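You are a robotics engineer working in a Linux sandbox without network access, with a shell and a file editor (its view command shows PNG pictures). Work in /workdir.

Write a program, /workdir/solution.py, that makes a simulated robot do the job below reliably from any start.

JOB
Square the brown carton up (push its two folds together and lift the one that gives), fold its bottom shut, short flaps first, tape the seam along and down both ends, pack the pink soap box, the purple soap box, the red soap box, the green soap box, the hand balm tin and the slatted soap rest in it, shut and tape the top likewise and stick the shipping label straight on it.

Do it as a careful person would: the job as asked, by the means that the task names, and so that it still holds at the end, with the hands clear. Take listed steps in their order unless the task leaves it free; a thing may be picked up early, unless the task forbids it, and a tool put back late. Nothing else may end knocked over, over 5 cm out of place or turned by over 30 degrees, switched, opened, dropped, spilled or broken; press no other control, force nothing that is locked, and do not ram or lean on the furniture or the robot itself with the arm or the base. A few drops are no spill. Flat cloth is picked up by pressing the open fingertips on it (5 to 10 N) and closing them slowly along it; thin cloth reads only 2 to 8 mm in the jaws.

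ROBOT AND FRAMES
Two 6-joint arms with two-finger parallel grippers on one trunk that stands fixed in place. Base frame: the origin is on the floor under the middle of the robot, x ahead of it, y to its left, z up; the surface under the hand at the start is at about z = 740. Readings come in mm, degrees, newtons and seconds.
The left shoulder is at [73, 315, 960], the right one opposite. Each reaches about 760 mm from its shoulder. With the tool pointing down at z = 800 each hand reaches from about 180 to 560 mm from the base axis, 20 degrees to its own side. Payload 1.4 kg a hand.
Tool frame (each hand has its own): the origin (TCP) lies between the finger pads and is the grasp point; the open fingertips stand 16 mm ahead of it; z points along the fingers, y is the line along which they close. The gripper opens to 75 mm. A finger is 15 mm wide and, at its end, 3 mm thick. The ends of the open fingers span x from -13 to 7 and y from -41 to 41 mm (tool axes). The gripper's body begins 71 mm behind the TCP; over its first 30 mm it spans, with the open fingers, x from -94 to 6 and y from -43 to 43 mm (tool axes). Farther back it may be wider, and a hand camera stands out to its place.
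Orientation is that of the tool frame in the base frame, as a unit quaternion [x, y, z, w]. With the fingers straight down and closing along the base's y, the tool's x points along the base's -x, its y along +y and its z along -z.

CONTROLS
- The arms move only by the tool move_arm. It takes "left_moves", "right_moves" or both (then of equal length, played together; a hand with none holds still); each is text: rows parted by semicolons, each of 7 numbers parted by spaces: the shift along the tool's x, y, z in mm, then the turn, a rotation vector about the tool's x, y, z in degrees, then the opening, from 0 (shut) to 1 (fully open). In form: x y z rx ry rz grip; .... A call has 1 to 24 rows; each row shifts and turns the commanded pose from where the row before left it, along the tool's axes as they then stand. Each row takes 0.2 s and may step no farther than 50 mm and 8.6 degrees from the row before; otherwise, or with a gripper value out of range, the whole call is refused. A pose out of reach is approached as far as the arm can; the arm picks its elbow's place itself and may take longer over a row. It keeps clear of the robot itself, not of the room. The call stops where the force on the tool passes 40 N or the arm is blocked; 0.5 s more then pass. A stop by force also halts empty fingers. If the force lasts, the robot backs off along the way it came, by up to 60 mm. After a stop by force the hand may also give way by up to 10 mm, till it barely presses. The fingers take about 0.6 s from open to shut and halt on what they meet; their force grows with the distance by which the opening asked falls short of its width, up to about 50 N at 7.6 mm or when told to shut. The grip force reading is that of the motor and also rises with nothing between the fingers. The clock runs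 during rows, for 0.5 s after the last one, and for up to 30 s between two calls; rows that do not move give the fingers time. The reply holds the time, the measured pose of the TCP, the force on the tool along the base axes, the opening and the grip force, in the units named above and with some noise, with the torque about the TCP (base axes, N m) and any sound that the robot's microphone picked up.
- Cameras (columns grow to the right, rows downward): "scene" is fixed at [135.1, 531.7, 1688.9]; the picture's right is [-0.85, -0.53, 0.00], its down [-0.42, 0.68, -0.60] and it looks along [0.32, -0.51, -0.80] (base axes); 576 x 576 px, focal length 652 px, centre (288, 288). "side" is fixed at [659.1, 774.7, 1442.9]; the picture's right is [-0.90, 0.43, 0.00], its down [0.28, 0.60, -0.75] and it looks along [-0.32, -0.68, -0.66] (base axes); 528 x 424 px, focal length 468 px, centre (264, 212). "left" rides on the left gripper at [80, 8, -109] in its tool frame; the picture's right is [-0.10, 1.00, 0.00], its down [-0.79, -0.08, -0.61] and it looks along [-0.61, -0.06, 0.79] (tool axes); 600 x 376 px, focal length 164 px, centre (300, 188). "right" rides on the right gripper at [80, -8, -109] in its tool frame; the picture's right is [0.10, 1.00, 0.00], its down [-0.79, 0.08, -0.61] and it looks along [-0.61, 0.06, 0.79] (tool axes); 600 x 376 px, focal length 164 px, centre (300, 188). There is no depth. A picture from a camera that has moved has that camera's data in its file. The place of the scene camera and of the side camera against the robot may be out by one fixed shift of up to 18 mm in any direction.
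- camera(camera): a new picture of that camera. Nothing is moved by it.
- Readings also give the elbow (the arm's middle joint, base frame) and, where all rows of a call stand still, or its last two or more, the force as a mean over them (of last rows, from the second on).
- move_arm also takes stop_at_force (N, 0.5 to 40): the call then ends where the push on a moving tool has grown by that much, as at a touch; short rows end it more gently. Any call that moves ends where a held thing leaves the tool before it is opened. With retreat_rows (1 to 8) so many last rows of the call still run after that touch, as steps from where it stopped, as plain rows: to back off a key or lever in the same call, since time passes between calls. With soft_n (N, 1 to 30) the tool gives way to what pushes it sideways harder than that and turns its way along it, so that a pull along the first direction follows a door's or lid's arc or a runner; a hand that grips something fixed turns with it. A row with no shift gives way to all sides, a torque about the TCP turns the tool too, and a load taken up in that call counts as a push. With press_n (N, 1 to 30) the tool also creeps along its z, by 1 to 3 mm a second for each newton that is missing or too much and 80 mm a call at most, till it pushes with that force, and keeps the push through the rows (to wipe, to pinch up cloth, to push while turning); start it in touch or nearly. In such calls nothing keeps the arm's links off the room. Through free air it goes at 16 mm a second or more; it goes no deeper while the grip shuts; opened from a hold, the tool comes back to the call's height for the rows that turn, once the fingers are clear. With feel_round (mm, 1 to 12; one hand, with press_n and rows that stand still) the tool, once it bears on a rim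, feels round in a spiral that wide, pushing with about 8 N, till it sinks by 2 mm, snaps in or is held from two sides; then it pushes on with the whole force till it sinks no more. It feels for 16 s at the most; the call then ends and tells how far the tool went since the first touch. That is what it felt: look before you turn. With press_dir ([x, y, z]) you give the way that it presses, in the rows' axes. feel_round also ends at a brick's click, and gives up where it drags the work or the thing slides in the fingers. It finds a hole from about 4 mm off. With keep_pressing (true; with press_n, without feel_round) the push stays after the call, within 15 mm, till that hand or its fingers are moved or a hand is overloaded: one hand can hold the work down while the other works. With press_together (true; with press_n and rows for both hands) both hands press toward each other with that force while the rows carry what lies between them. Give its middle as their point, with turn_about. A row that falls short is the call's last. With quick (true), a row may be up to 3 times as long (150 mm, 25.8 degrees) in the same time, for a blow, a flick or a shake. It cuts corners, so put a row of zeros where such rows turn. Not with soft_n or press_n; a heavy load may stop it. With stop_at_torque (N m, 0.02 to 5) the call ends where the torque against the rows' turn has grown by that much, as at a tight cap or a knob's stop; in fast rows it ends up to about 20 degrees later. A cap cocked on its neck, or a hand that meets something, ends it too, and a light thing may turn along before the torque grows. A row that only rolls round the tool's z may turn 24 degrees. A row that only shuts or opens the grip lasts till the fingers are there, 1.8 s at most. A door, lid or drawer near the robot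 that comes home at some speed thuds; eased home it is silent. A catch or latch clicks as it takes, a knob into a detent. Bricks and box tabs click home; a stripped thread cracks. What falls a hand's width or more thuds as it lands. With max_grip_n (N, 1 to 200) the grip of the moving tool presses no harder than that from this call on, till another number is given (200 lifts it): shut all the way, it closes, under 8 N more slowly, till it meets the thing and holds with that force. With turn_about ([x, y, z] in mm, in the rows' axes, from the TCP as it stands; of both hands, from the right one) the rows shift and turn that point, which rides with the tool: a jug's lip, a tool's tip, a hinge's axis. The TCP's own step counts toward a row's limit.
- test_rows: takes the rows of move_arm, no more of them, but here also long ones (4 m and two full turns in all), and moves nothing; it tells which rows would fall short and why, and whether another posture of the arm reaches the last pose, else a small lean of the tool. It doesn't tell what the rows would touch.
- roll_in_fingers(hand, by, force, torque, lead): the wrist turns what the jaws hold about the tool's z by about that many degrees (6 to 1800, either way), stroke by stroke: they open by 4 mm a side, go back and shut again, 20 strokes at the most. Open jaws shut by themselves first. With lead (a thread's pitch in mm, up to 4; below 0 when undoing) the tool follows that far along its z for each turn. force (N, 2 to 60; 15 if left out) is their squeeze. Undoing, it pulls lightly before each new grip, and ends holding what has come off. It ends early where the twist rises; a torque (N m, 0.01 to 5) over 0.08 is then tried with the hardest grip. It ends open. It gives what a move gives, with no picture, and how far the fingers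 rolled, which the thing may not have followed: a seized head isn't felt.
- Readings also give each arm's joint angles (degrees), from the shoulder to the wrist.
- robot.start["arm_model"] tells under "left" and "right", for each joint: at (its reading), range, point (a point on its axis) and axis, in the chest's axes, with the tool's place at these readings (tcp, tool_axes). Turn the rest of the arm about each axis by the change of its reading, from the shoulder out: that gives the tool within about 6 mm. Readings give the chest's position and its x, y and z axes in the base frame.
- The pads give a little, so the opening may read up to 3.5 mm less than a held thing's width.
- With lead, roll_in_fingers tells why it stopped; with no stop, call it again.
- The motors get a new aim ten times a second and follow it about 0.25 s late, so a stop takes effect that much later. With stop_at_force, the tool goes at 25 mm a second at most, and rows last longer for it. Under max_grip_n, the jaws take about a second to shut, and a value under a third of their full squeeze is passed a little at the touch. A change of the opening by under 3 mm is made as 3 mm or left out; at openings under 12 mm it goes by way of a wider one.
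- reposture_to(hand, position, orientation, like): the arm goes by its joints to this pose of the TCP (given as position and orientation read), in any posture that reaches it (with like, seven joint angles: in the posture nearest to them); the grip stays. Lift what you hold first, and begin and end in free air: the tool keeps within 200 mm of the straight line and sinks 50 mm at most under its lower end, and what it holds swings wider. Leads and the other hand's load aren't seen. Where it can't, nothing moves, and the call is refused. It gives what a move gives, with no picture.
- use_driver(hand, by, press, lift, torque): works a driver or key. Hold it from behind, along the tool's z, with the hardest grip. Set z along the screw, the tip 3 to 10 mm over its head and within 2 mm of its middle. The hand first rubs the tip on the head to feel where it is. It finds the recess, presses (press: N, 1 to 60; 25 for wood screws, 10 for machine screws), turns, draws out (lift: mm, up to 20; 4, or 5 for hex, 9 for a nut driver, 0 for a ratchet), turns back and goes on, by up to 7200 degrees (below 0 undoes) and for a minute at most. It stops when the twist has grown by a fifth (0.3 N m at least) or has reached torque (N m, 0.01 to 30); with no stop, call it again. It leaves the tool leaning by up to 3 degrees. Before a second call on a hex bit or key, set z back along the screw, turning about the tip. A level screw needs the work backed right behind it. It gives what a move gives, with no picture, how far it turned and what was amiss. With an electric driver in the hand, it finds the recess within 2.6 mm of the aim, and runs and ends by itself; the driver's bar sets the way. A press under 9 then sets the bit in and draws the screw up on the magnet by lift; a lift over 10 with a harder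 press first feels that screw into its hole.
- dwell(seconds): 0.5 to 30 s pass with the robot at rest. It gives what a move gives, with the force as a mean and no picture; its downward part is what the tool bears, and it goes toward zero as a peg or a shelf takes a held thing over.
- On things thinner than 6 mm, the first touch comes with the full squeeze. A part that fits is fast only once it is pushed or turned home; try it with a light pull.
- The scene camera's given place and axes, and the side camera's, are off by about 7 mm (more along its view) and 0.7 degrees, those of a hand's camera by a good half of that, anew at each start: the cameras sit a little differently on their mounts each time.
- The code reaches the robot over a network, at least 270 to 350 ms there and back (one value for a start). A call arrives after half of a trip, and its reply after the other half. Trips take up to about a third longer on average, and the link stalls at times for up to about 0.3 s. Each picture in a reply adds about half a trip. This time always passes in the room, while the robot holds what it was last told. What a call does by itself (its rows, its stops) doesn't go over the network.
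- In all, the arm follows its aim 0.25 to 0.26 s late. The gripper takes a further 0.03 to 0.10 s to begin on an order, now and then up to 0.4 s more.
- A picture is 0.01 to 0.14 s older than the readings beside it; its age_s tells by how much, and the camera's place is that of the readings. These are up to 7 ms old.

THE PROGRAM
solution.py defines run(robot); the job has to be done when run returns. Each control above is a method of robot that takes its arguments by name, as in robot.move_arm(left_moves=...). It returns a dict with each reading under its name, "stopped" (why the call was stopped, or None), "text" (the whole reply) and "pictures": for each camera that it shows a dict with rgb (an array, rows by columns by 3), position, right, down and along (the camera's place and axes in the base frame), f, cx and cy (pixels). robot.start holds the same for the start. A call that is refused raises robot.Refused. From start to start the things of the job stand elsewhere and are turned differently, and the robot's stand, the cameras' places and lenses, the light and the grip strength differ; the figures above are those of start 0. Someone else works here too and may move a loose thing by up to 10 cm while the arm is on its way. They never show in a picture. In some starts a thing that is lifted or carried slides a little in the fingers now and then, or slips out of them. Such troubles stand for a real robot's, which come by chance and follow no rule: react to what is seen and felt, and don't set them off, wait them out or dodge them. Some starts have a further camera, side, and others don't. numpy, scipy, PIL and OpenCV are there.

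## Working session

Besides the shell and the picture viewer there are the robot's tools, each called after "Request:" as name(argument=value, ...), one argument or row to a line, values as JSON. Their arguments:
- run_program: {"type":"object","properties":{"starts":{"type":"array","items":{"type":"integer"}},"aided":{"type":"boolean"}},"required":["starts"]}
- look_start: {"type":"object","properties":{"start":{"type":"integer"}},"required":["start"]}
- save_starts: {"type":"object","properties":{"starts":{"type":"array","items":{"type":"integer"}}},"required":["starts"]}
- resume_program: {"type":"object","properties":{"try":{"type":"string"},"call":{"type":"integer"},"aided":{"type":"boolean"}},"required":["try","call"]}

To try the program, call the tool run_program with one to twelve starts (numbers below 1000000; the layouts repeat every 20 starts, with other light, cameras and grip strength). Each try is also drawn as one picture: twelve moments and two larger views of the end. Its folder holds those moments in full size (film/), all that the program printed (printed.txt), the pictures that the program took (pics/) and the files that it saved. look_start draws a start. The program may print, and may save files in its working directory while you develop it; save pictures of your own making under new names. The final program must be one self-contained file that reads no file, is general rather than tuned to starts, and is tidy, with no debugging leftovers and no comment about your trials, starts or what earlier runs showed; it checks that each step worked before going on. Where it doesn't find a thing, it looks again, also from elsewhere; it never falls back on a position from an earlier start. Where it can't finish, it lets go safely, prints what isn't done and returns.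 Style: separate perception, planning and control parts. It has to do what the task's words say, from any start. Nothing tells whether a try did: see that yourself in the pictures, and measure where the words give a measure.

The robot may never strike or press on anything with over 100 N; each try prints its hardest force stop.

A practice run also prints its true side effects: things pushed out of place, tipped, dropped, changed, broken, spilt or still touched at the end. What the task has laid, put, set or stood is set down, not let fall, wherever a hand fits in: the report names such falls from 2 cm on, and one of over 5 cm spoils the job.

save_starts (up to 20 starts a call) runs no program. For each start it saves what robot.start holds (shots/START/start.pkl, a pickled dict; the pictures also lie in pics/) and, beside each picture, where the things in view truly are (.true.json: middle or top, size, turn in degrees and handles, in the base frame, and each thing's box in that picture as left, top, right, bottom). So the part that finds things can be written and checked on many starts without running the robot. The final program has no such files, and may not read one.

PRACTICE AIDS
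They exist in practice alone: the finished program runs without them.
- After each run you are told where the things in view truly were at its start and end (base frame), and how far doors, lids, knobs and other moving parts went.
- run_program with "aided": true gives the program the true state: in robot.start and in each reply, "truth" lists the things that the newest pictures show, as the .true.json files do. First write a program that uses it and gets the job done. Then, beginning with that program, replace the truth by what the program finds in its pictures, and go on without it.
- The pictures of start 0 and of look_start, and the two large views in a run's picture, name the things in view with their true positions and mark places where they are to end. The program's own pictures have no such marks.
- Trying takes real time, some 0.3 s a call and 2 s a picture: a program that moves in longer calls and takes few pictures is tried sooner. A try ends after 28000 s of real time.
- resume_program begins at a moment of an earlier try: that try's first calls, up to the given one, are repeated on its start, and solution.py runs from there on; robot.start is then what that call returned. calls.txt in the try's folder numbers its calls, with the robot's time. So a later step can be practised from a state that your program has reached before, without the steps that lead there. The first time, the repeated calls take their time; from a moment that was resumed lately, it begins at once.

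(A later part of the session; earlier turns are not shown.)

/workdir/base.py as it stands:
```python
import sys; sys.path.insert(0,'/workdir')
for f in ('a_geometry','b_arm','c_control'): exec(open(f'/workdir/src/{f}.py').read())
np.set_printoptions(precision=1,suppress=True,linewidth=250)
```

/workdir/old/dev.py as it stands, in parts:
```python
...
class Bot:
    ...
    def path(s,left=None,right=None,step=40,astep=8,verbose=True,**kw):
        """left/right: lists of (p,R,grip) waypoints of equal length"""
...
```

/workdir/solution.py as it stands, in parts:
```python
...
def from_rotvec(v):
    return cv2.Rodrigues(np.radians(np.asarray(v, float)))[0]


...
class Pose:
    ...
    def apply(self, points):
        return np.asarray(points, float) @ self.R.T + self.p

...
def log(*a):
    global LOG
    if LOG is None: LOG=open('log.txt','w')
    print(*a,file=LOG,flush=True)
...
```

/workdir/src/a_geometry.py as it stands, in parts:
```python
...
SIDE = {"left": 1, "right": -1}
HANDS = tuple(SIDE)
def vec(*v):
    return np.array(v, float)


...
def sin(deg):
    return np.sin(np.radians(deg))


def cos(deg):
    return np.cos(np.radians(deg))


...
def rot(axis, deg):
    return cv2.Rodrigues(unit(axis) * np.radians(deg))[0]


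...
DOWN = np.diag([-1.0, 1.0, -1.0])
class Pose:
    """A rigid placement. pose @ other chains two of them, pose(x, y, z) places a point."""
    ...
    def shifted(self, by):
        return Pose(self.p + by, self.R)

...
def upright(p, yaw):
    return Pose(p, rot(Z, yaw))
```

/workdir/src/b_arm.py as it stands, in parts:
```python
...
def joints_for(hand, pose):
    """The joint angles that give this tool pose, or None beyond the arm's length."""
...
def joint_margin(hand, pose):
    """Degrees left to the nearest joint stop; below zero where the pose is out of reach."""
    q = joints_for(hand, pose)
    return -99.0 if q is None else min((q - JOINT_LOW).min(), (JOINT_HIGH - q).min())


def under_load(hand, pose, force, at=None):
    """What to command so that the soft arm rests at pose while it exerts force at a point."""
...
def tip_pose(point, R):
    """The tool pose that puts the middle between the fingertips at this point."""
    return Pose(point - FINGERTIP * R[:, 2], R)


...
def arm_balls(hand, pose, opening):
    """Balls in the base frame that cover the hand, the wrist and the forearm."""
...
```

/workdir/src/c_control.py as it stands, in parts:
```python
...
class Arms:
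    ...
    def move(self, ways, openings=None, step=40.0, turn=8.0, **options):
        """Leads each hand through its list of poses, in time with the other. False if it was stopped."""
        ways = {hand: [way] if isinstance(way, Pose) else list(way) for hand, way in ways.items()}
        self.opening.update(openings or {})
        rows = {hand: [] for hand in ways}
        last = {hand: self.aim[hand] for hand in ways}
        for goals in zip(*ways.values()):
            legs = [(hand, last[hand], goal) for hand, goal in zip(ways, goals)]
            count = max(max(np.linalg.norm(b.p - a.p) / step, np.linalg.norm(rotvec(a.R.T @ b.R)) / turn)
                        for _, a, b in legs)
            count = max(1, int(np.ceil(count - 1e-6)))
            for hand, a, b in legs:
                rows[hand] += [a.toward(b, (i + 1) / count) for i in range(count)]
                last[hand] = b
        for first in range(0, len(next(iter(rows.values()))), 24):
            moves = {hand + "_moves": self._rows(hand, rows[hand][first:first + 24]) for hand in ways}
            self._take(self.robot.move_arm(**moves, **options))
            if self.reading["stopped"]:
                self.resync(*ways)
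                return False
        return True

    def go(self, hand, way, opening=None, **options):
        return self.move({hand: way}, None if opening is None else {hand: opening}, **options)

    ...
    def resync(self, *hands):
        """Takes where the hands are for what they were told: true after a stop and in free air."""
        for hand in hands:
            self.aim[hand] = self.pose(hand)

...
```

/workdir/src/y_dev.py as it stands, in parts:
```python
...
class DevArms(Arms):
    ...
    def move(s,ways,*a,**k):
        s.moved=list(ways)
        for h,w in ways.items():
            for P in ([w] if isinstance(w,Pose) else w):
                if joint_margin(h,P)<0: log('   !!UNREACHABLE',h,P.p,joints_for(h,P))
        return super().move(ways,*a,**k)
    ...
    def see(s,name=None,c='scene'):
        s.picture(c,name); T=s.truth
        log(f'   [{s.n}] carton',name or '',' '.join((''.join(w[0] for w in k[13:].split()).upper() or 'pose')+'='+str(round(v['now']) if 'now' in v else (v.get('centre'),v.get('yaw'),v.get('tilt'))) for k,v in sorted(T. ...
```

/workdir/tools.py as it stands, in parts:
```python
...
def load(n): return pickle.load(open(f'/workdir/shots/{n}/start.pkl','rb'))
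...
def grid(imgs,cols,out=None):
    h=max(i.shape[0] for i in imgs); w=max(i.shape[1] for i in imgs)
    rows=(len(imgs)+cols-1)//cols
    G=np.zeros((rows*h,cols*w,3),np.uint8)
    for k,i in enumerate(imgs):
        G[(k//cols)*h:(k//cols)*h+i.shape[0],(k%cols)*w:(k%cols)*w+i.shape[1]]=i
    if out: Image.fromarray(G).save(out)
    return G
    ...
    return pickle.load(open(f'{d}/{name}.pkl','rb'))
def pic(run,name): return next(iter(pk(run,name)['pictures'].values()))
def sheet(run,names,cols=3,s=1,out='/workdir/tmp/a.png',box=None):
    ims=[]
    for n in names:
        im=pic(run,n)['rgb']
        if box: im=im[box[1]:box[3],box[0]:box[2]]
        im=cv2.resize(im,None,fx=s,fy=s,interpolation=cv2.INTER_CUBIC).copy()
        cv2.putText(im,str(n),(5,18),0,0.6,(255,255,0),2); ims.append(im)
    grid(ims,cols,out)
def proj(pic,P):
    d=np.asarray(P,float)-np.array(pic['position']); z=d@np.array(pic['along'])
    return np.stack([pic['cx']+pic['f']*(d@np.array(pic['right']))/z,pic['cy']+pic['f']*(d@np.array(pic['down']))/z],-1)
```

```bash
cd /workdir && cat > tmp/s1.py <<'E'
exec(open('/workdir/base.py').read())
def hold(h,c,p,flip):
    s=SIDE[h]; u=vec(cos(p),0,-sin(p)); z=u*sin(c)-s*Y*cos(c); y=np.cross(Y,u)*flip
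    return np.c_[np.cross(y,z),y,z]
for cy in (60,0,-50):
 for cx in (330,370,410,450):
  res=[]
  for c in (25,32,39,45):
   for flip in (1,-1):
    for p0 in (15,25,35,45,55):
      m=99;low=999;cg=99
      for h in HANDS:
        s=SIDE[h]
        for p,z,x in((p0,853,cx-15),(p0,886,cx-30),(p0+45,930,cx),(p0+90,886,cx+30),(p0+90,806,cx+30)):
            P=tip_pose(vec(x,cy+s*118,z),hold(h,c,p,flip*s)); m=min(m,joint_margin(h,P))
            B=arm_balls(h,P,60); cg=min(cg,(np.abs(B[:,1]-cy)-B[:,3]-114)[(np.linalg.norm(B[:,:3]-P.p,axis=1)>70)].min()); B=B[np.abs(B[:,1]-cy)+B[:,3]>215]; low=min(low,(B[:,2]-B[:,3]).min())
      res.append((round(min(m,(low-785)/2,cg*1.5)),round(m),cy,cx,c,flip,p0,round(low),round(cg)))
  print(*sorted(res)[::-1][:3])
E
python3 tmp/s1.py
```

```text
(-3, -3, 60, 330, 32, -1, 35, 781, 16) (-7, -7, 60, 330, 39, -1, 35, 796, 3) (-8, 2, 60, 330, 45, 1, 35, 770, 12)
(-5, -5, 60, 370, 45, 1, 25, 776, 12) (-6, -6, 60, 370, 39, -1, 25, 797, 3) (-8, -3, 60, 370, 45, 1, 35, 770, 12)
(-4, -4, 60, 410, 32, -1, 25, 781, 16) (-5, 1, 60, 410, 45, 1, 25, 776, 12) (-5, -5, 60, 410, 39, -1, 25, 797, 3)
(-3, -3, 60, 450, 45, 1, 15, 782, 12) (-7, -1, 60, 450, 39, 1, 15, 771, 27) (-8, -8, 60, 450, 45, 1, 25, 776, 12)
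(-2, -1, 0, 330, 32, -1, 45, 781, 16) (-5, -5, 0, 330, 39, -1, 45, 794, 3) (-5, -5, 0, 330, 39, -1, 35, 796, 3)
(-1, -1, 0, 370, 39, -1, 35, 796, 3) (-2, 3, 0, 370, 32, -1, 35, 781, 16) (-5, -4, 0, 370, 45, 1, 25, 776, 12)
(0, 0, 0, 410, 39, -1, 25, 797, 3) (-2, -1, 0, 410, 32, -1, 25, 781, 16) (-5, 7, 0, 410, 45, 1, 25, 776, 12)
(-2, -2, 0, 450, 32, -1, 25, 781, 16) (-3, -3, 0, 450, 45, 1, 15, 782, 12) (-5, 0, 0, 450, 45, 1, 25, 776, 12)
(-4, -4, -50, 330, 32, -1, 35, 781, 16) (-7, -7, -50, 330, 39, -1, 35, 796, 3) (-8, 1, -50, 330, 45, 1, 35, 770, 12)
(-5, -5, -50, 370, 45, 1, 25, 776, 12) (-7, -7, -50, 370, 32, -1, 35, 781, 16) (-8, -2, -50, 370, 45, 1, 35, 770, 12)
(-2, -2, -50, 410, 32, -1, 25, 781, 16) (-3, -3, -50, 410, 39, -1, 25, 797, 3) (-5, 3, -50, 410, 45, 1, 25, 776, 12)
(-3, -3, -50, 450, 45, 1, 15, 782, 12) (-7, -1, -50, 450, 39, 1, 15, 771, 27) (-7, -7, -50, 450, 45, 1, 25, 776, 12)
```

```bash
cd /workdir && cat > tmp/top.py <<'E'
exec(open('/workdir/base.py').read())
from tools import *
def top(pc,z=742,s=2.8):
    xs=np.arange(800,80,-s); ys=np.arange(650,-650,-s)
    P=np.stack(np.broadcast_arrays(xs[:,None],ys[None,:],z),-1)
    uv=proj(pc,P).astype(np.float32)
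    im=cv2.remap(pc['rgb'],uv[...,0],uv[...,1],cv2.INTER_LINEAR)
    for x in (200,400,600): 
        r=int((800-x)/s); im[r,::6]=(0,255,255)
    for y in (-400,-200,0,200,400):
        r=int((650-y)/s); im[::6,r]=(0,255,255)
    return im
ims=[]
for n in range(20):
    s=load(n); im=top(s['pictures']['side']); cv2.putText(im,str(n),(5,20),0,0.7,(255,0,255),2); ims.append(im)
grid(ims,4,'/workdir/tmp/a.png')
E
python3 tmp/top.py
```

```text
(no output)
```

View /workdir/tmp/a.png

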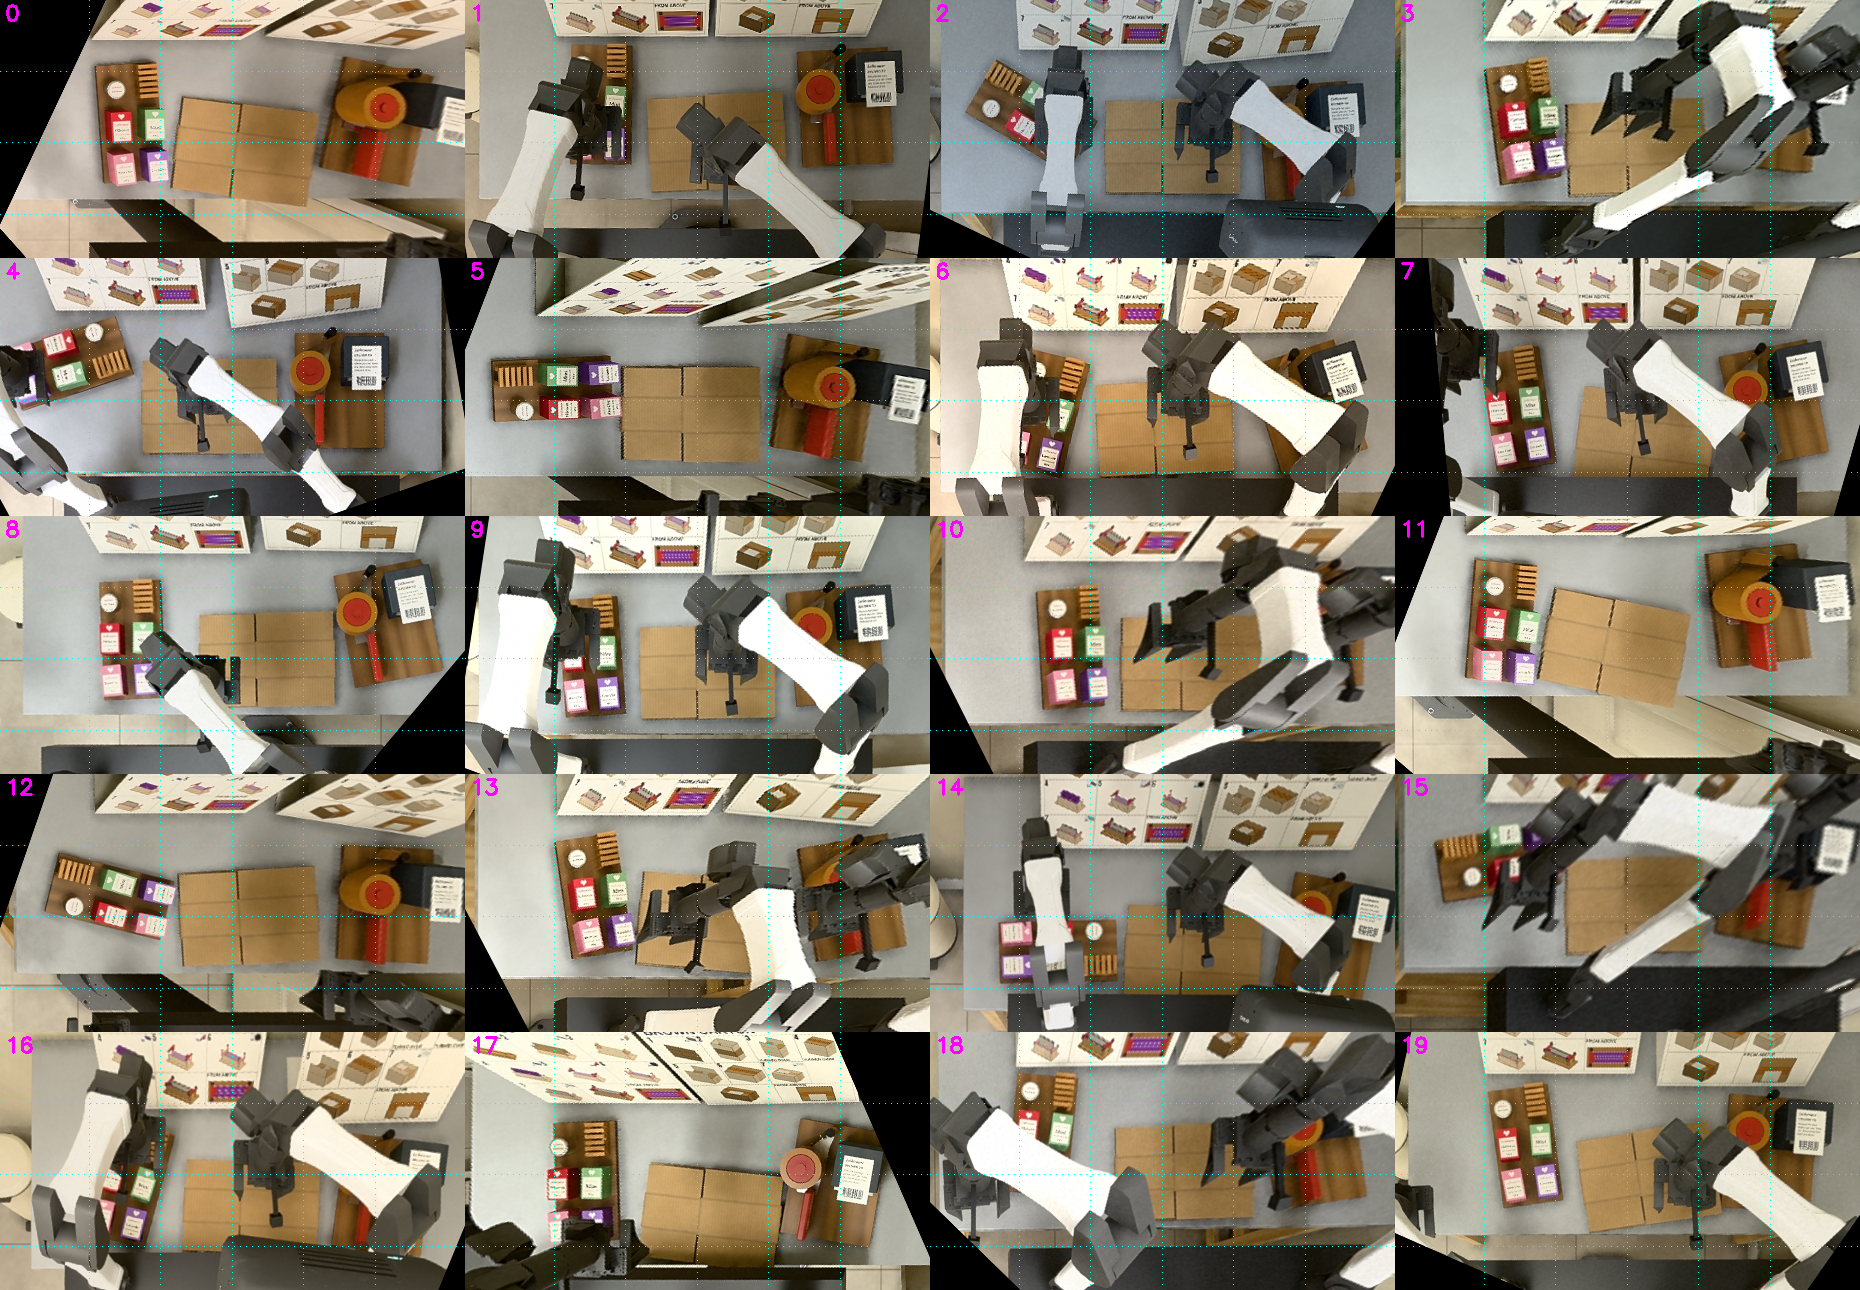

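```bash
cd /workdir && cat > tmp/s1.py <<'E'
exec(open('/workdir/base.py').read())
def hold(h,c,p,flip):
    s=SIDE[h]; u=vec(cos(p),0,-sin(p)); z=u*sin(c)-s*Y*cos(c); y=np.cross(Y,u)*flip*s
    return np.c_[np.cross(y,z),y,z]
h='right'; s=-1
def score(cy,x,z,c,p,flip):
    P=tip_pose(vec(x,cy+s*116,z),hold(h,c,p,flip)); m=joint_margin(h,P)
    B=arm_balls(h,P,60); cg=(np.abs(B[:,1]-cy)-B[:,3]-114)[(np.linalg.norm(B[:,:3]-P.p,axis=1)>70)].min(); 
    tb=(B[:,2]-B[:,3]).min(); B=B[np.abs(B[:,1]-cy)+B[:,3]>215]; low=(B[:,2]-B[:,3]).min()
    return m,cg,low,joints_for(h,P)
for name,(x0,z0),(x1,z1) in (('1',(420,840),(400,860)),('2',(420,880),(400,840)),('3',(400,853),(400,806))):
 for cy in (-60,0,60):
  for flip in (1,-1):
    res=[]
    for p0 in range(0,70,5):
      def best(x,z,p):
        o=[]
        for c in (10,15,20,25,30,35,40,45):
            m,cg,low,q=score(cy,x,z,c,p,flip); o.append((round(min(m,cg,(low-790)/2)),c,round(m),round(low)))
        return max(o)
      a,b=best(x0,z0,p0),best(x1,z1,p0+90); res.append((min(a[0],b[0]),p0,a,b))
    print(name,cy,flip,max(res))
E
python3 tmp/s1.py
```

```text
1 -60 1 (2, 35, (2, 45, 28, 794), (4, 30, 4, 800))
1 -60 -1 (8, 25, (12, 30, 12, 813), (8, 35, 8, 842))
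1 0 1 (4, 45, (4, 45, 24, 799), (4, 30, 6, 798))
1 0 -1 (11, 35, (11, 30, 20, 812), (12, 25, 12, 820))
1 60 1 (6, 50, (6, 45, 13, 801), (7, 35, 7, 804))
1 60 -1 (11, 45, (11, 30, 28, 811), (16, 25, 16, 822))
2 -60 1 (10, 25, (18, 40, 28, 827), (10, 45, 16, 810))
2 -60 -1 (10, 25, (19, 25, 19, 848), (10, 30, 11, 810))
2 0 1 (10, 25, (18, 40, 21, 827), (10, 45, 23, 810))
2 0 -1 (10, 35, (23, 25, 23, 845), (10, 30, 13, 810))
2 60 1 (10, 25, (17, 40, 17, 827), (10, 45, 11, 810))
2 60 -1 (11, 45, (26, 25, 30, 842), (11, 30, 14, 811))
3 -60 1 (0, 5, (2, 15, 2, 796), (0, 45, 36, 789))
3 -60 -1 (-1, 35, (17, 30, 17, 825), (-1, 40, 3, 798))
3 0 1 (-2, 10, (0, 15, 0, 791), (-2, 45, 23, 786))
3 0 -1 (-1, 40, (17, 30, 18, 825), (-1, 40, 4, 797))
3 60 1 (-3, 10, (-3, 10, -3, 790), (-2, 45, 9, 786))
3 60 -1 (-1, 45, (17, 30, 24, 824), (-1, 40, 5, 795))
```

```bash
cd /workdir && cat > exp.py <<'E'
def hold_R(h,c,p):
    s=SIDE[h]; u=vec(cos(p),0,-sin(p)); z=u*sin(c)-s*Y*cos(c); y=-np.cross(Y,u)*s
    return np.c_[np.cross(y,z),y,z]
def quarter(b,C0,ext0,goal,yaw1,at=(0,15),c=32,p0=30,F=5,W=60):
    """C0: level pose at the middle of the walls; ext0=(far,near,down,up) extents"""
    far,near,down,up=ext0
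    def H(h,C,out,F=0):
        s=SIDE[h]; R=C.R@hold_R(h,c,p0); pt=C(at[0],s*(113.7+out),at[1])
        P=Pose(pt-R@vec(-8,0,16),R)
        return under_load(h,P,-s*F*C.R[:,1],pt)
    def both(L,**k): return b.move({h:[f(h) for f in L] for h in HANDS},**k)
    both([lambda h:H(h,C0,45).shifted(Z*90)],openings={'left':W,'right':W})
    both([lambda h:H(h,C0,25)]); b.resync(*HANDS)
    both([lambda h:H(h,C0,0),lambda h:H(h,C0,0,F)],step=10); b.see('q0')
    def C(t,clear):
        th=90*t; low=far*sin(th)+down*cos(th)
        xy=C0.p[:2]+(vec(*goal)-C0.p[:2])*t
        return Pose((*xy,740+low+clear),rot(Z,C0.yaw+(yaw1-C0.yaw)*t)@rot(Y,th))
    both([(lambda h,t=t:H(h,C(t,15),0,F)) for t in np.linspace(0,.5,7)],step=15,turn=5); b.see('q1')
    both([(lambda h,t=t:H(h,C(t,15),0,F)) for t in np.linspace(.5,1,7)],step=15,turn=5); b.see('q2')
    both([lambda h:H(h,C(1,1),0,F)],step=7); b.see('q3')
    both([lambda h:H(h,C(1,1),3),lambda h:H(h,C(1,1),25)],step=8); b.see('q4')
    both([lambda h:H(h,C(1,1),50).shifted(Z*70)]); b.see('q5')
def run(robot):
    b=DevArms(robot)
    b.go('right',tip_pose(vec(389,-230,980),DOWN))
    quarter(b,upright((389,-54,823.5),0),(131,131,83.5,83.5),(400,-30),0)
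E
./mk
```

```text
(no output)
```

Request:
resume_program(
  try="014_start3",
  call=46,
  aided=true,
)

```text
start 3: the program ran to its end; ended at 86 s after 15 calls; force stops 1, the hardest at 42 N; side effects: pk carton right top is still touched; picture: runs/015_start3/film.png
truly, at the start (base frame, mm): pink soap box middle [342.0, 325.0, 766.0], turned -79.0 degrees; brown carton inside top [344.0, 58.0, 823.0], turned -88.0 degrees; purple soap box middle [355.0, 236.0, 766.0], turned -81.0 degrees; red soap box middle [454.0, 340.0, 766.0], turned -83.0 degrees; green soap box middle [467.0, 251.0, 766.0], turned -85.0 degrees; hand balm tin middle [553.0, 356.0, 763.0], turned -82.0 degrees; slatted soap rest middle [581.0, 267.0, 760.0], turned 8.0 degrees; shipping label middle [521.0, -464.0, 826.0], turned -95.0 degrees; brown carton back bottom flap middle [302.0, -103.0, 751.0], turned to 0.0 degrees (shut 90.0, open 0.0); brown carton back wall middle [394.0, -100.0, 751.0], turned to 178.0 degrees (shut 90.0, open 0.0); brown carton front bottom flap middle [297.0, 57.0, 742.0], turned to 0.0 degrees (shut 90.0, open 0.0); brown carton left bottom flap middle [300.0, 87.0, 748.0], turned to 0.0 degrees (shut 90.0, open 0.0); brown carton right wall middle [395.0, -130.0, 745.0], turned to 2.0 degrees (shut 90.0, open 0.0); order board middle [460.0, 296.0, 745.0], turned -82.0 degrees; brown carton left wall middle [388.0, 90.0, 748.0], turned to 2.0 degrees (shut 90.0, open 0.0); brown carton back top flap middle [485.0, -97.0, 751.0], turned to 0.0 degrees (shut 90.0, open 0.0)
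truly, at the end (base frame, mm): pink soap box middle [342.0, 325.0, 766.0], turned -79.0 degrees; brown carton inside top [363.0, -35.0, 829.0], turned -89.0 degrees; purple soap box middle [355.0, 236.0, 766.0], turned -81.0 degrees; red soap box middle [454.0, 340.0, 766.0], turned -83.0 degrees; green soap box middle [467.0, 251.0, 766.0], turned -85.0 degrees; hand balm tin middle [553.0, 356.0, 763.0], turned -82.0 degrees; slatted soap rest middle [581.0, 267.0, 760.0], turned 8.0 degrees; shipping label middle [521.0, -464.0, 826.0], turned -95.0 degrees; brown carton right wall middle [409.0, -144.0, 827.0], turned to 90.9 degrees (shut 90.0, open 0.0); brown carton left wall middle [406.0, 79.0, 827.0], turned to 90.9 degrees (shut 90.0, open 0.0); brown carton right top flap middle [497.0, -143.0, 821.0], turned to -0.2 degrees (shut 90.0, open 0.0); brown carton left top flap middle [493.0, 81.0, 821.0], turned to 0.0 degrees (shut 90.0, open 0.0); brown carton back wall middle [412.0, -31.0, 908.0], turned to 89.1 degrees (shut 90.0, open 0.0); brown carton back top flap middle [503.0, -29.0, 902.0], turned to 1.3 degrees (shut 90.0, open 0.0); brown carton left bottom flap middle [318.0, 78.0, 832.0], turned to 0.0 degrees (shut 90.0, open 0.0); brown carton right bottom flap middle [322.0, -146.0, 832.0], turned to -0.0 degrees (shut 90.0, open 0.0)
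truly, parts that move: brown carton back bottom flap turns from 90 (shut) to 0 (open) degrees: 0 at the start, 0 to 0 on the way, 0 at the end; brown carton back wall turns from 90 (shut) to 0 (open) degrees: 178 at the start, 45 to 178 on the way, 89.1 at the end; brown carton front bottom flap turns from 90 (shut) to 0 (open) degrees: 0 at the start, 0 to 0 on the way, 0 at the end; brown carton left bottom flap turns from 90 (shut) to 0 (open) degrees: 0 at the start, 0 to 0 on the way, 0 at the end; brown carton right wall turns from 90 (shut) to 0 (open) degrees: 2 at the start, 2 to 135 on the way, 90.9 at the end; brown carton left wall turns from 90 (shut) to 0 (open) degrees: 2 at the start, 2 to 135 on the way, 90.9 at the end; brown carton back top flap turns from 90 (shut) to 0 (open) degrees: 0 at the start, 0 to 6.6 on the way, 1.3 at the end; brown carton right top flap turns from 90 (shut) to 0 (open) degrees: -0 at the start, -0.2 to 2.1 on the way, -0.2 at the end
```

```bash
cd /workdir && ./lg; python3 -c "
from tools import *
sheet(15,['q%d'%i for i in range(6)],cols=3,box=(60,60,460,460))
"
```

```text
/workdir/runs/015_start3
[1] r t=62.5 p=[ 388.3 -229.1 995.5] e=[-0.7 0.9 -0.5] r=[ 0.3 0.6 -0.1] F=[ 0.5 0.5 -1.8] w=49.9
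[2] l t=67.0 p=[386.8 122.7 928.5] e=[-0.7 0.2 -0.8] r=[ 0.3 0.1 -0.1] F=[-0.6 0.2 0.8] w=60.3
[2] r t=67.0 p=[ 385. -230.3 928.4] e=[-2.5 0.2 -0.9] r=[ 0.1 0.6 -0.1] F=[-1.1 1.1 -0.1] w=60.1
[3] l t=68.7 p=[386.5 104. 839.4] e=[-1. 1.5 0.1] r=[ 0.3 -0.1 -0.4] F=[1.1 0.7 0.7] w=60.3
[3] r t=68.7 p=[ 384.7 -211.9 840.9] e=[-2.8 -1.4 1.6] r=[0.2 0.5 0.1] F=[-0.4 -0.3 2. ] w=60.1
[4] l t=70.8 p=[387.6 75.6 839.9] e=[ 4.9 5.9 -3.9] r=[0.8 0.5 2.7] F=[-1.6 4.6 3.4] w=60.3
[4] r t=70.8 p=[ 386.9 -183. 839.5] e=[ 4.8 -4.8 -2.6] r=[-1. 0. -2.2] F=[-0.8 -4.4 -2.1] w=60.1
 [5] carton q0 pose=([390.0, -49.0, 742.0], -90.0, 0) BW=92 LBF=0 LTF=0 LW=88 RBF=0 RTF=0 RW=88
[6] l t=75.0 p=[405.2 85.1 921.4] e=[ 2.4 3.1 -3.4] r=[ 1.2 -0.2 0.5] F=[-3.4 2.5 -0.6] w=60.3
[6] r t=75.0 p=[ 403.4 -167.6 919.5] e=[ 0.9 -1.6 -4.7] r=[-1.7 -0.4 -0.7] F=[-0.8 -3.1 1.5] w=60.1
 [7] carton q1 pose=([389.0, -32.0, 742.0], -91.0, 0) BTF=0 BW=93 LBF=0 LTF=0 LW=87 RTF=0 RW=87
[8] l t=79.0 p=[422.7 90.7 918.7] e=[ 5.6 -3.4 26.2] r=[-6.2 0.1 2.6] F=[ 1.7 18.2 24.1] w=59.4
[8] r t=79.0 p=[ 424.3 -148.3 919.3] e=[ 6.6 5.5 27. ] r=[ 6. -0.5 -3.9] F=[ 0.2 -17.9 26. ] w=59.0
 [9] carton q2 BTF=6 BW=89 LBF=0 LTF=0 LW=91 RBF=0 RTF=2 RW=91
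[10] l t=80.8 p=[422.6 90.9 913.2] e=[ 5.5 -3.2 34.7] r=[-7.4 1.3 3.3] F=[ 3.2 23.8 31. ] w=59.2
[10] r t=80.8 p=[ 425.3 -146.9 914. ] e=[ 7.6 6.9 35.7] r=[ 7.3 1.1 -5.1] F=[ 2.1 -21.5 33.1] w=58.5
 [11] carton q3 BTF=6 BW=89 LBF=0 LTF=1 LW=91 RBF=0 RTF=2 RW=91
 !!UNREACHABLE right [ 415.8 -186.5 873.5] [ -0.5 49.1 74.8 86.8 57.7 -90.9]
[12] l t=83.4 p=[429.2 96.7 923.5] e=[ 13.4 -29.8 50. ] r=[-15.7 -0.8 4.4] F=[1.8 3.8 4.5] w=60.1
[12] r t=83.4 p=[ 436.5 -149.4 924.6] e=[20.7 37.1 51.1] r=[13.7 1.6 -9.8] F=[ 2.5 -2.9 6.4] w=56.3
 TEXT[12] ['stopped in row 5 (right hand): the force on the tool passed its limit at 42 N (the readings are from after the stop); the commanded pose is now the measured one']
 [13] carton q4 BTF=1 BW=88 LBF=0 LTF=1 LW=92 RBF=0 RTF=1 RW=92
 !!UNREACHABLE left [415.8 151.5 943.5] [ -4.2 42.8 68.7 92.2 -59.9 82.7]
 !!UNREACHABLE right [ 415.8 -211.5 943.5] [ -4. 46.5 63.9 104.7 55.9 -96.1]
[14] l t=85.5 p=[424.1 116.5 923.2] e=[ 8.3 -35. -20.3] r=[-8.1 -0.6 2.1] F=[-0.4 -0.8 0.6] w=60.3
[14] r t=85.5 p=[ 442.3 -155.3 922.8] e=[ 26.5 56.2 -20.7] r=[12.8 -2.8 -7.9] F=[-2.1 2.8 5.4] w=59.8
 TEXT[14] ['right hand out of reach, approached as far as the arm can: row 1 (row 1: joint 4 at its end (1 is at the shoulder); short by 13.0 mm and 3.0 degrees)']
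 [15] carton q5 BTF=1 BW=89 LBF=0 LTF=0 LW=91 RBF=0 RTF=0 RW=91
```

View /workdir/tmp/a.png

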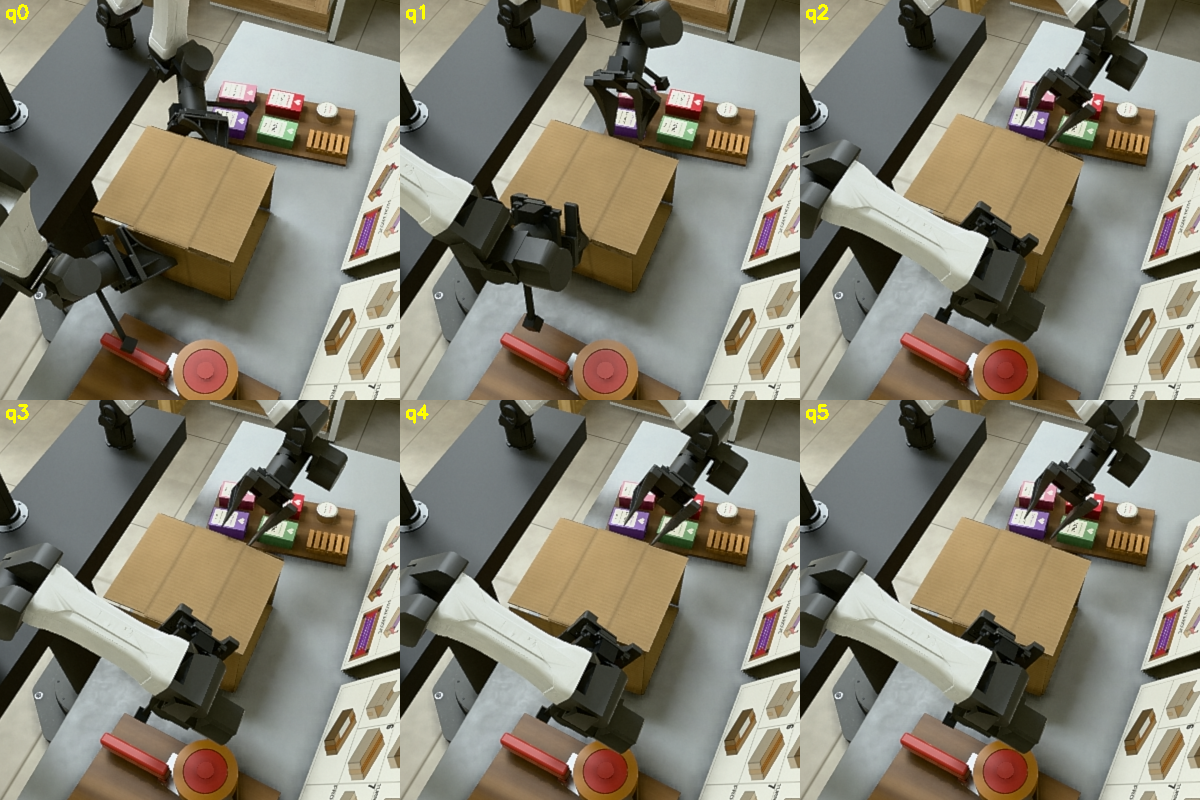

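```bash
cd /workdir && python3 - <<'E'
s=open('exp.py').read()
s=s.replace("F=5,W=60","F=11,W=60")
s=s.replace("""    both([(lambda h,t=t:H(h,C(t,15),0,F)) for t in np.linspace(0,.5,7)],step=15,turn=5); b.see('q1')
""","""    both([lambda h:H(h,C(0,15),0,F)],step=5); b.see('qa')
    both([(lambda h,t=t:H(h,C(t,15),0,F)) for t in np.linspace(0,.15,3)],step=15,turn=5); b.see('qb')
    both([(lambda h,t=t:H(h,C(t,15),0,F)) for t in np.linspace(.15,.5,5)],step=15,turn=5); b.see('q1')
""").replace("p0=30","p0=25").replace("at=(0,15)","at=(10,15)").replace("H(h,C(1,1),50).shifted(Z*70)","H(h,C(1,1),60)")
open('exp.py','w').write(s)
E
./mk
```

```text
(no output)
```

Request:
resume_program(
  try="014_start3",
  call=46,
  aided=true,
)

```text
start 3: the program ran to its end; ended at 88 s after 19 calls; force stops 0; side effects: none; picture: runs/016_start3/film.png
truly, at the start (base frame, mm): pink soap box middle [342.0, 325.0, 766.0], turned -79.0 degrees; brown carton inside top [344.0, 58.0, 823.0], turned -88.0 degrees; purple soap box middle [355.0, 236.0, 766.0], turned -81.0 degrees; red soap box middle [454.0, 340.0, 766.0], turned -83.0 degrees; green soap box middle [467.0, 251.0, 766.0], turned -85.0 degrees; hand balm tin middle [553.0, 356.0, 763.0], turned -82.0 degrees; slatted soap rest middle [581.0, 267.0, 760.0], turned 8.0 degrees; shipping label middle [521.0, -464.0, 826.0], turned -95.0 degrees; brown carton back bottom flap middle [302.0, -103.0, 751.0], turned to 0.0 degrees (shut 90.0, open 0.0); brown carton back wall middle [394.0, -100.0, 751.0], turned to 178.0 degrees (shut 90.0, open 0.0); brown carton front bottom flap middle [297.0, 57.0, 742.0], turned to 0.0 degrees (shut 90.0, open 0.0); brown carton left bottom flap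 middle [300.0, 87.0, 748.0], turned to 0.0 degrees (shut 90.0, open 0.0); brown carton right wall middle [395.0, -130.0, 745.0], turned to 2.0 degrees (shut 90.0, open 0.0); order board middle [460.0, 296.0, 745.0], turned -82.0 degrees; brown carton left wall middle [388.0, 90.0, 748.0], turned to 2.0 degrees (shut 90.0, open 0.0); brown carton back top flap middle [485.0, -97.0, 751.0], turned to 0.0 degrees (shut 90.0, open 0.0)
truly, at the end (base frame, mm): brown carton middle [389.0, -53.0, 742.0], turned -89.0 degrees; pink soap box middle [342.0, 325.0, 766.0], turned -79.0 degrees; purple soap box middle [355.0, 236.0, 766.0], turned -81.0 degrees; red soap box middle [454.0, 340.0, 766.0], turned -83.0 degrees; green soap box middle [467.0, 251.0, 766.0], turned -85.0 degrees; hand balm tin middle [553.0, 356.0, 763.0], turned -82.0 degrees; slatted soap rest middle [581.0, 267.0, 760.0], turned 8.0 degrees; shipping label middle [521.0, -464.0, 826.0], turned -95.0 degrees; brown carton right wall middle [390.0, -169.0, 824.0], turned to 87.3 degrees (shut 90.0, open 0.0); brown carton right top flap middle [478.0, -168.0, 823.0], turned to -0.0 degrees (shut 90.0, open 0.0); red tape gun middle [497.0, -324.0, 780.0], turned -5.0 degrees; order board middle [460.0, 296.0, 745.0], turned -82.0 degrees; brown carton right bottom flap middle [303.0, -170.0, 823.0], turned to -0.0 degrees (shut 90.0, open 0.0); brown carton left wall middle [388.0, 55.0, 824.0], turned to 87.2 degrees (shut 90.0, open 0.0); brown carton left top flap middle [475.0, 56.0, 824.0], turned to -0.0 degrees (shut 90.0, open 0.0); brown carton left bottom flap middle [301.0, 54.0, 824.0], turned to 0.0 degrees (shut 90.0, open 0.0)
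truly, parts that move: brown carton back bottom flap turns from 90 (shut) to 0 (open) degrees: 0 at the start, 0 to 0 on the way, 0 at the end; brown carton back wall turns from 90 (shut) to 0 (open) degrees: 178 at the start, 86.8 to 178 on the way, 92.8 at the end; brown carton front bottom flap turns from 90 (shut) to 0 (open) degrees: 0 at the start, 0 to 0 on the way, 0 at the end; brown carton left bottom flap turns from 90 (shut) to 0 (open) degrees: 0 at the start, 0 to 0 on the way, 0 at the end; brown carton right wall turns from 90 (shut) to 0 (open) degrees: 2 at the start, 2 to 93.2 on the way, 87.3 at the end; brown carton left wall turns from 90 (shut) to 0 (open) degrees: 2 at the start, 2 to 93.2 on the way, 87.2 at the end; brown carton back top flap turns from 90 (shut) to 0 (open) degrees: 0 at the start, 0 to 0 on the way, 0 at the end; brown carton right top flap turns from 90 (shut) to 0 (open) degrees: -0 at the start, -0 to -0 on the way, -0 at the end
```

```bash
cd /workdir && ./lg; python3 -c "
from tools import *
sheet(16,['qa','qb','q1','q2','q3','q5'],cols=3,box=(60,60,460,460))
"
```

```text
/workdir/runs/016_start3
[1] r t=62.5 p=[ 388.8 -229.7 995.7] e=[-0.2 0.3 -0.3] r=[ 0.3 0.2 -0.1] F=[ 1.9 0.8 -0.8] w=49.9
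[2] l t=67.0 p=[396.1 123.3 928. ] e=[-1.4 0.8 -1.2] r=[ 0.2 0. -0.1] F=[-0.7 0.3 -1.9] w=60.3
[2] r t=67.0 p=[ 394.5 -229.8 927.4] e=[-3. 0.7 -1.8] r=[0.5 0.9 0. ] F=[-1.3 0.5 0.5] w=60.1
 !!UNREACHABLE left [397.5 102.5 839.2] [-19.7 39. 159.1 -91.2 -39.6 79.4]
[3] l t=68.5 p=[397.5 103.8 841.2] e=[0. 1.3 2. ] r=[ 0.7 0.3 -0.8] F=[ 0.4 0.6 -3.4] w=60.3
[3] r t=68.5 p=[ 395.7 -211.7 842.6] e=[-1.8 -1.2 3.4] r=[0.5 0.2 0.3] F=[-0.2 -0.5 1.1] w=60.1
 !!UNREACHABLE left [397.5 77.5 839.2] [-25.1 39.3 157. -90.6 -34.3 77.4]
 !!UNREACHABLE left [385.5 60.7 847.7] [-25.8 39.2 156.7 -91.9 -39.9 77.4]
[4] l t=69.6 p=[397.7 103.9 841.1] e=[12.2 43.2 -6.6] r=[2.7 1.3 5.3] F=[-0.8 1.1 -0.8] w=60.3
[4] r t=69.6 p=[ 396.1 -202.3 840.3] e=[ 11.4 -32.7 -4.1] r=[-2.3 0.1 -6.1] F=[-0.1 -0.8 0.8] w=60.1
 TEXT[4] ['left hand out of reach, approached as far as the arm can: row 1 (row 1: joint 4 at its end (1 is at the shoulder); short by 9.0 mm and 1.0 degrees)']
 [5] carton q0 pose=([389.0, -54.0, 742.0], -90.0, 0) BTF=0 BW=93 LBF=0 LTF=0 LW=87 RBF=0 RTF=0 RW=87
 !!UNREACHABLE left [385.4 60.7 862.8] [-25.8 33.7 157.6 -87.3 -39.9 77.4]
[6] l t=71.8 p=[398. 101.7 855.3] e=[12.6 41. -7.5] r=[2.7 1.1 5.4] F=[ 0.6 -0.1 -2.8] w=60.3
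[6] r t=71.8 p=[ 396.3 -200.8 854.3] e=[ 11.6 -31.2 -5.1] r=[-2.3 0.1 -6.1] F=[ 0.7 -0.1 -2.3] w=60.1
 [7] carton qa pose=([389.0, -54.0, 742.0], -90.0, 0) BTF=0 BW=93 LBF=0 LTF=0 LW=87 RBF=0 RTF=0 RW=87
 !!UNREACHABLE left [385.4 60.7 862.8] [-25.8 33.7 157.6 -87.3 -39.9 77.4]
[8] l t=74.1 p=[405.2 105.2 883.3] e=[12.9 40.9 -7.9] r=[2.9 1.2 5.6] F=[ 0.1 0. -1.5] w=60.3
[8] r t=74.1 p=[ 402. -195.8 880.5] e=[ 10.8 -30. -7.3] r=[-2.4 0.2 -5.8] F=[ 1. -0.3 -3.2] w=60.1
 [9] carton qb pose=([389.0, -54.0, 742.0], -90.0, 0) BTF=0 BW=93 LBF=0 LTF=0 LW=87 RBF=0 RTF=0 RW=87
[10] l t=77.4 p=[419.7 114.3 918.1] e=[13.6 41.1 -6.8] r=[3. 0.8 5.6] F=[-3.4 0.1 0. ] w=60.3
[10] r t=77.4 p=[ 419.2 -187.6 915.7] e=[ 13.6 -30.5 -7.8] r=[-2.6 -0. -5.8] F=[-2.8 -0.2 -1. ] w=60.1
 [11] carton q1 pose=([389.0, -54.0, 742.0], -90.0, 0) BTF=0 BW=91 LBF=0 LTF=0 LW=89 RBF=0 RTF=0 RW=89
[12] l t=81.3 p=[428.3 129.8 882.9] e=[10.8 44.3 -6.4] r=[3. 0.9 5.7] F=[-2.8 0.1 0. ] w=60.3
[12] r t=81.3 p=[ 432. -178.8 882.4] e=[ 13.1 -33.8 -6.5] r=[-2.5 -0.1 -5.8] F=[-2.7 0.6 0.4] w=60.1
 [13] carton q2 pose=([389.0, -53.0, 742.0], -89.0, 0) BTF=0 BW=87 LBF=0 LTF=0 LW=93 RBF=0 RTF=0 RW=93
[14] l t=83.1 p=[429. 130.6 869.8] e=[11.4 45.1 -5.6] r=[3. 1.1 5.7] F=[-0.7 -0.3 0.5] w=60.3
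[14] r t=83.1 p=[ 431.9 -178.8 869.1] e=[ 13. -33.8 -5.8] r=[-2.6 0.1 -5.8] F=[-0.1 -0.7 1.2] w=60.1
 [15] carton q3 pose=([389.0, -53.0, 742.0], -89.0, 0) BTF=0 BW=87 LBF=0 LTF=0 LW=93 RBF=0 RTF=0 RW=93
[16] l t=85.7 p=[422. 171.5 859.6] e=[ 6.3 45. -3.9] r=[2.6 1. 5.6] F=[-3.1 -1.9 0.7] w=60.3
[16] r t=85.7 p=[ 425.6 -219.5 859.3] e=[ 9.9 -33. -4.2] r=[-2.3 0.1 -6. ] F=[-2.1 1.8 -0.3] w=60.1
 [17] carton q4 pose=([389.0, -53.0, 742.0], -89.0, 0) BTF=0 BW=93 LTF=0 LW=87 RBF=0 RTF=0 RW=87
 !!UNREACHABLE right [ 415.7 -221.5 863.5] [ -5.4 48.2 78. 86.1 55.4 -98.7]
[18] l t=87.3 p=[416.1 205.3 861.6] e=[ 0.4 43.8 -1.9] r=[2.7 1. 5.5] F=[-1.8 -1.5 0.9] w=60.3
[18] r t=87.3 p=[ 422.2 -254.8 860.9] e=[ 6.5 -33.3 -2.6] r=[-2.3 0.1 -6. ] F=[-4.1 1.6 0.3] w=60.1
 [19] carton q5 pose=([389.0, -53.0, 742.0], -89.0, 0) LBF=0 LTF=0 LW=87 RBF=0 RTF=0 RW=87
```

View /workdir/tmp/a.png

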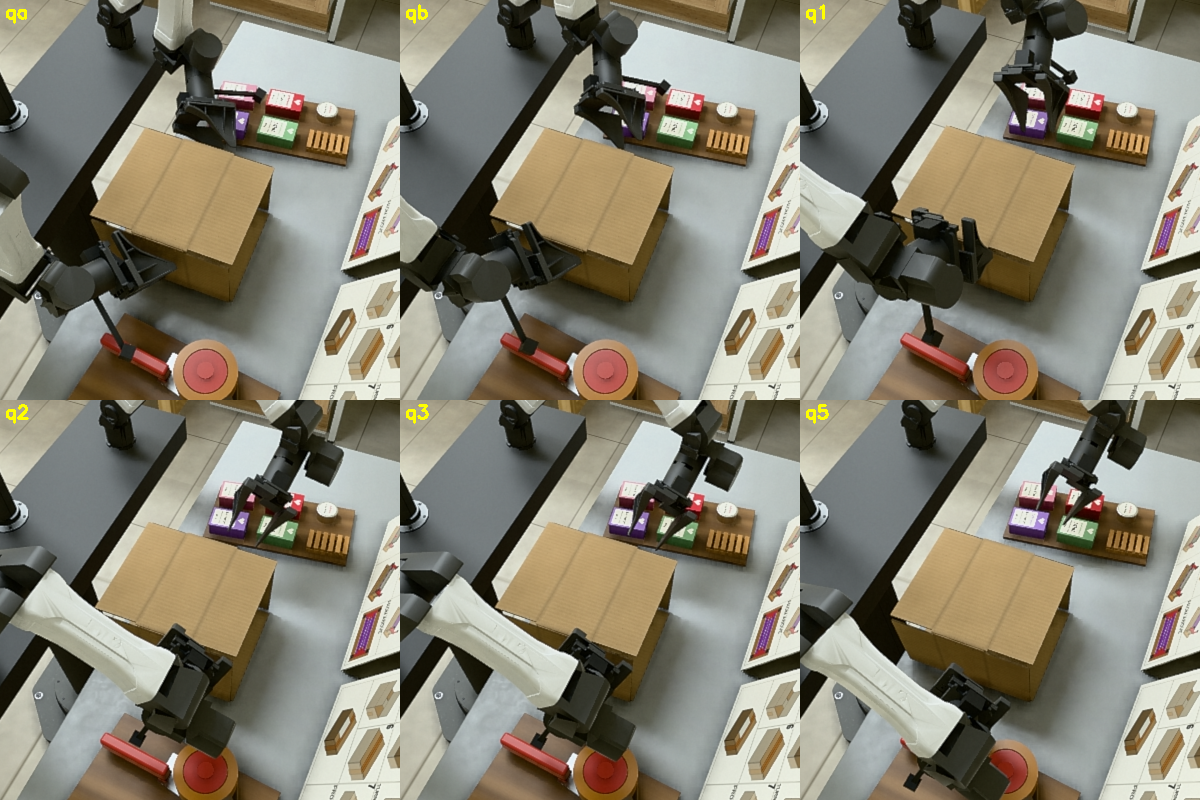

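```bash
cd /workdir && python3 - <<'E'
s=open('src/c_control.py').read()
s=s.replace("""            if self.reading["stopped"]:
""","""            if self.reading["stopped"] or "out of reach" in self.reading["text"]:
""")
open('src/c_control.py','w').write(s)
s=open('exp.py').read()
s=s.replace("c=32,p0=25,","c=32,")
s=s.replace("""    def H(h,C,out,F=0):
        s=SIDE[h]; R=C.R@hold_R(h,c,p0);""","""    def C(t,clear):
        th=90*t; low=far*sin(th)+down*cos(th)
        xy=C0.p[:2]+(vec(*goal)-C0.p[:2])*t
        return Pose((*xy,740+low+clear),rot(Z,C0.yaw+(yaw1-C0.yaw)*t)@rot(Y,th))
    p0={}
    def H(h,C,out,F=0):
        s=SIDE[h]; R=C.R@hold_R(h,c,p0[h]);""")
s=s.replace("""    def both(L,**k)""","""    for h in HANDS:
        o=[]
        for p0[h] in range(10,60,3): o.append((min(joint_margin(h,P) for P in [H(h,C0,25),H(h,C0,0,F),H(h,C(.7,15),0,F),H(h,C(1,15),0,F),H(h,C(1,0),50)]),p0[h]))
        log(h,max(o)); p0[h]=max(o)[1]
    def both(L,**k)""")
s=s.replace("""    def C(t,clear):
        th=90*t; low=far*sin(th)+down*cos(th)
        xy=C0.p[:2]+(vec(*goal)-C0.p[:2])*t
        return Pose((*xy,740+low+clear),rot(Z,C0.yaw+(yaw1-C0.yaw)*t)@rot(Y,th))
    both([lambda h:H(h,C(0""","""    both([lambda h:H(h,C(0""")
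open('exp.py','w').write(s)
E
cat > dry.py <<'E'
"""dry run of solution.py: python3 dry.py RUN [CALL]  (perfect arms, no contacts)"""
import sys,os,pickle,glob,numpy as np
sys.path.insert(0,'/workdir')
from scipy.spatial.transform import Rotation as Rot
import tools
def recs(run):
    F=open(glob.glob(f'/workdir/runs/{int(run):03d}_*')[0]+'/rec.pkl','rb'); o=[]
    while True:
        try: o.append(pickle.load(F))
        except EOFError: return o
class Fake:
    class Refused(Exception): pass
    def __init__(s,st): s.start=dict(st,text='',stopped=None); s.r=dict(s.start); s.trace=[]
    def move_arm(s,left_moves=None,right_moves=None,**k):
        r=dict(s.r); rows={}
        for h,m in(('left',left_moves),('right',right_moves)):
            if m: rows[h]=[np.array(x.split(),float) for x in m.split(';')]
        for i in range(len(next(iter(rows.values())))):
            for h in rows:
                v=rows[h][i]; R=Rot.from_quat(r[h+'_orientation'])
                r[h+'_position']=r[h+'_position']+R.apply(v[:3]); r[h+'_orientation']=(R*Rot.from_rotvec(np.radians(v[3:6]))).as_quat(); r[h+'_gripper_width']=v[6]*75
            r['time_s']=round(r['time_s']+.2,1); s.trace.append(dict(r))
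        s.r=r; return r
    def dwell(s,seconds): return s.r
    def camera(s,camera): return {'pictures':{camera:None}}
if __name__=='__main__':
    R=recs(sys.argv[1]); st=R[-1] if len(sys.argv)<3 else [r for r in R if r['n']<=int(sys.argv[2])][-1]
    os.makedirs('/workdir/tmp/dry',exist_ok=True); os.chdir('/workdir/tmp/dry')
    G={}; exec(open('/workdir/solution.py').read(),G); f=Fake(st); G['run'](f)
    for l in open('log.txt'):
        if not l.startswith('[') and 'carton' not in l: print(l.rstrip())
    gaps=[];mm=[]
    for r in f.trace:
        P={h:G['Pose'](r[h+'_position'],Rot.from_quat(r[h+'_orientation']).as_matrix()) for h in('left','right')}
        B={h:G['arm_balls'](h,P[h],r[h+'_gripper_width']) for h in P}
        gaps.append((round(G['ball_gap'](B['left'],B['right'])),r['time_s'])); mm.append((round(min(G['joint_margin'](h,P[h]) for h in P)),r['time_s']))
    print('min arm gap',min(gaps),'min joint margin',min(mm),'time',r['time_s'])
E
./mk; python3 dry.py 14
```

```text
Traceback (most recent call last):
  File "/workdir/dry.py", line 29, in <module>
    G={}; exec(open('/workdir/solution.py').read(),G); f=Fake(st); G['run'](f)
                                                                   ~~~~~~~~^^^
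  File "<string>", line 353, in run
  File "<string>", line 254, in go
  File "<string>", line 310, in move
  File "<string>", line 247, in move
  File "<string>", line 296, in _take
TypeError: dict() got multiple values for keyword argument 'n'
```

```bash
cd /workdir && sed -i "s/def __init__(s,st): s.start=dict(st,text='',stopped=None);/def __init__(s,st): s.start=dict({k:v for k,v in st.items() if k not in('n','aim')},text='',stopped=None);/" dry.py && python3 dry.py 14
```

```text
   TEXT[1] ['']
left (np.float64(4.36241800852909), 31)
right (np.float64(2.1330796888608745), 25)
   TEXT[2] ['']
   TEXT[3] ['']
   TEXT[4] ['']
   TEXT[6] ['']
   TEXT[8] ['']
   TEXT[10] ['']
   TEXT[12] ['']
   TEXT[14] ['']
   TEXT[16] ['']
   !!UNREACHABLE right [ 415.7 -221.5  863.5] [ -5.4  48.2  78.   86.1  55.4 -98.7]
   TEXT[18] ['']
min arm gap (193, 68.9) min joint margin (0, 74.5) time 74.5
```

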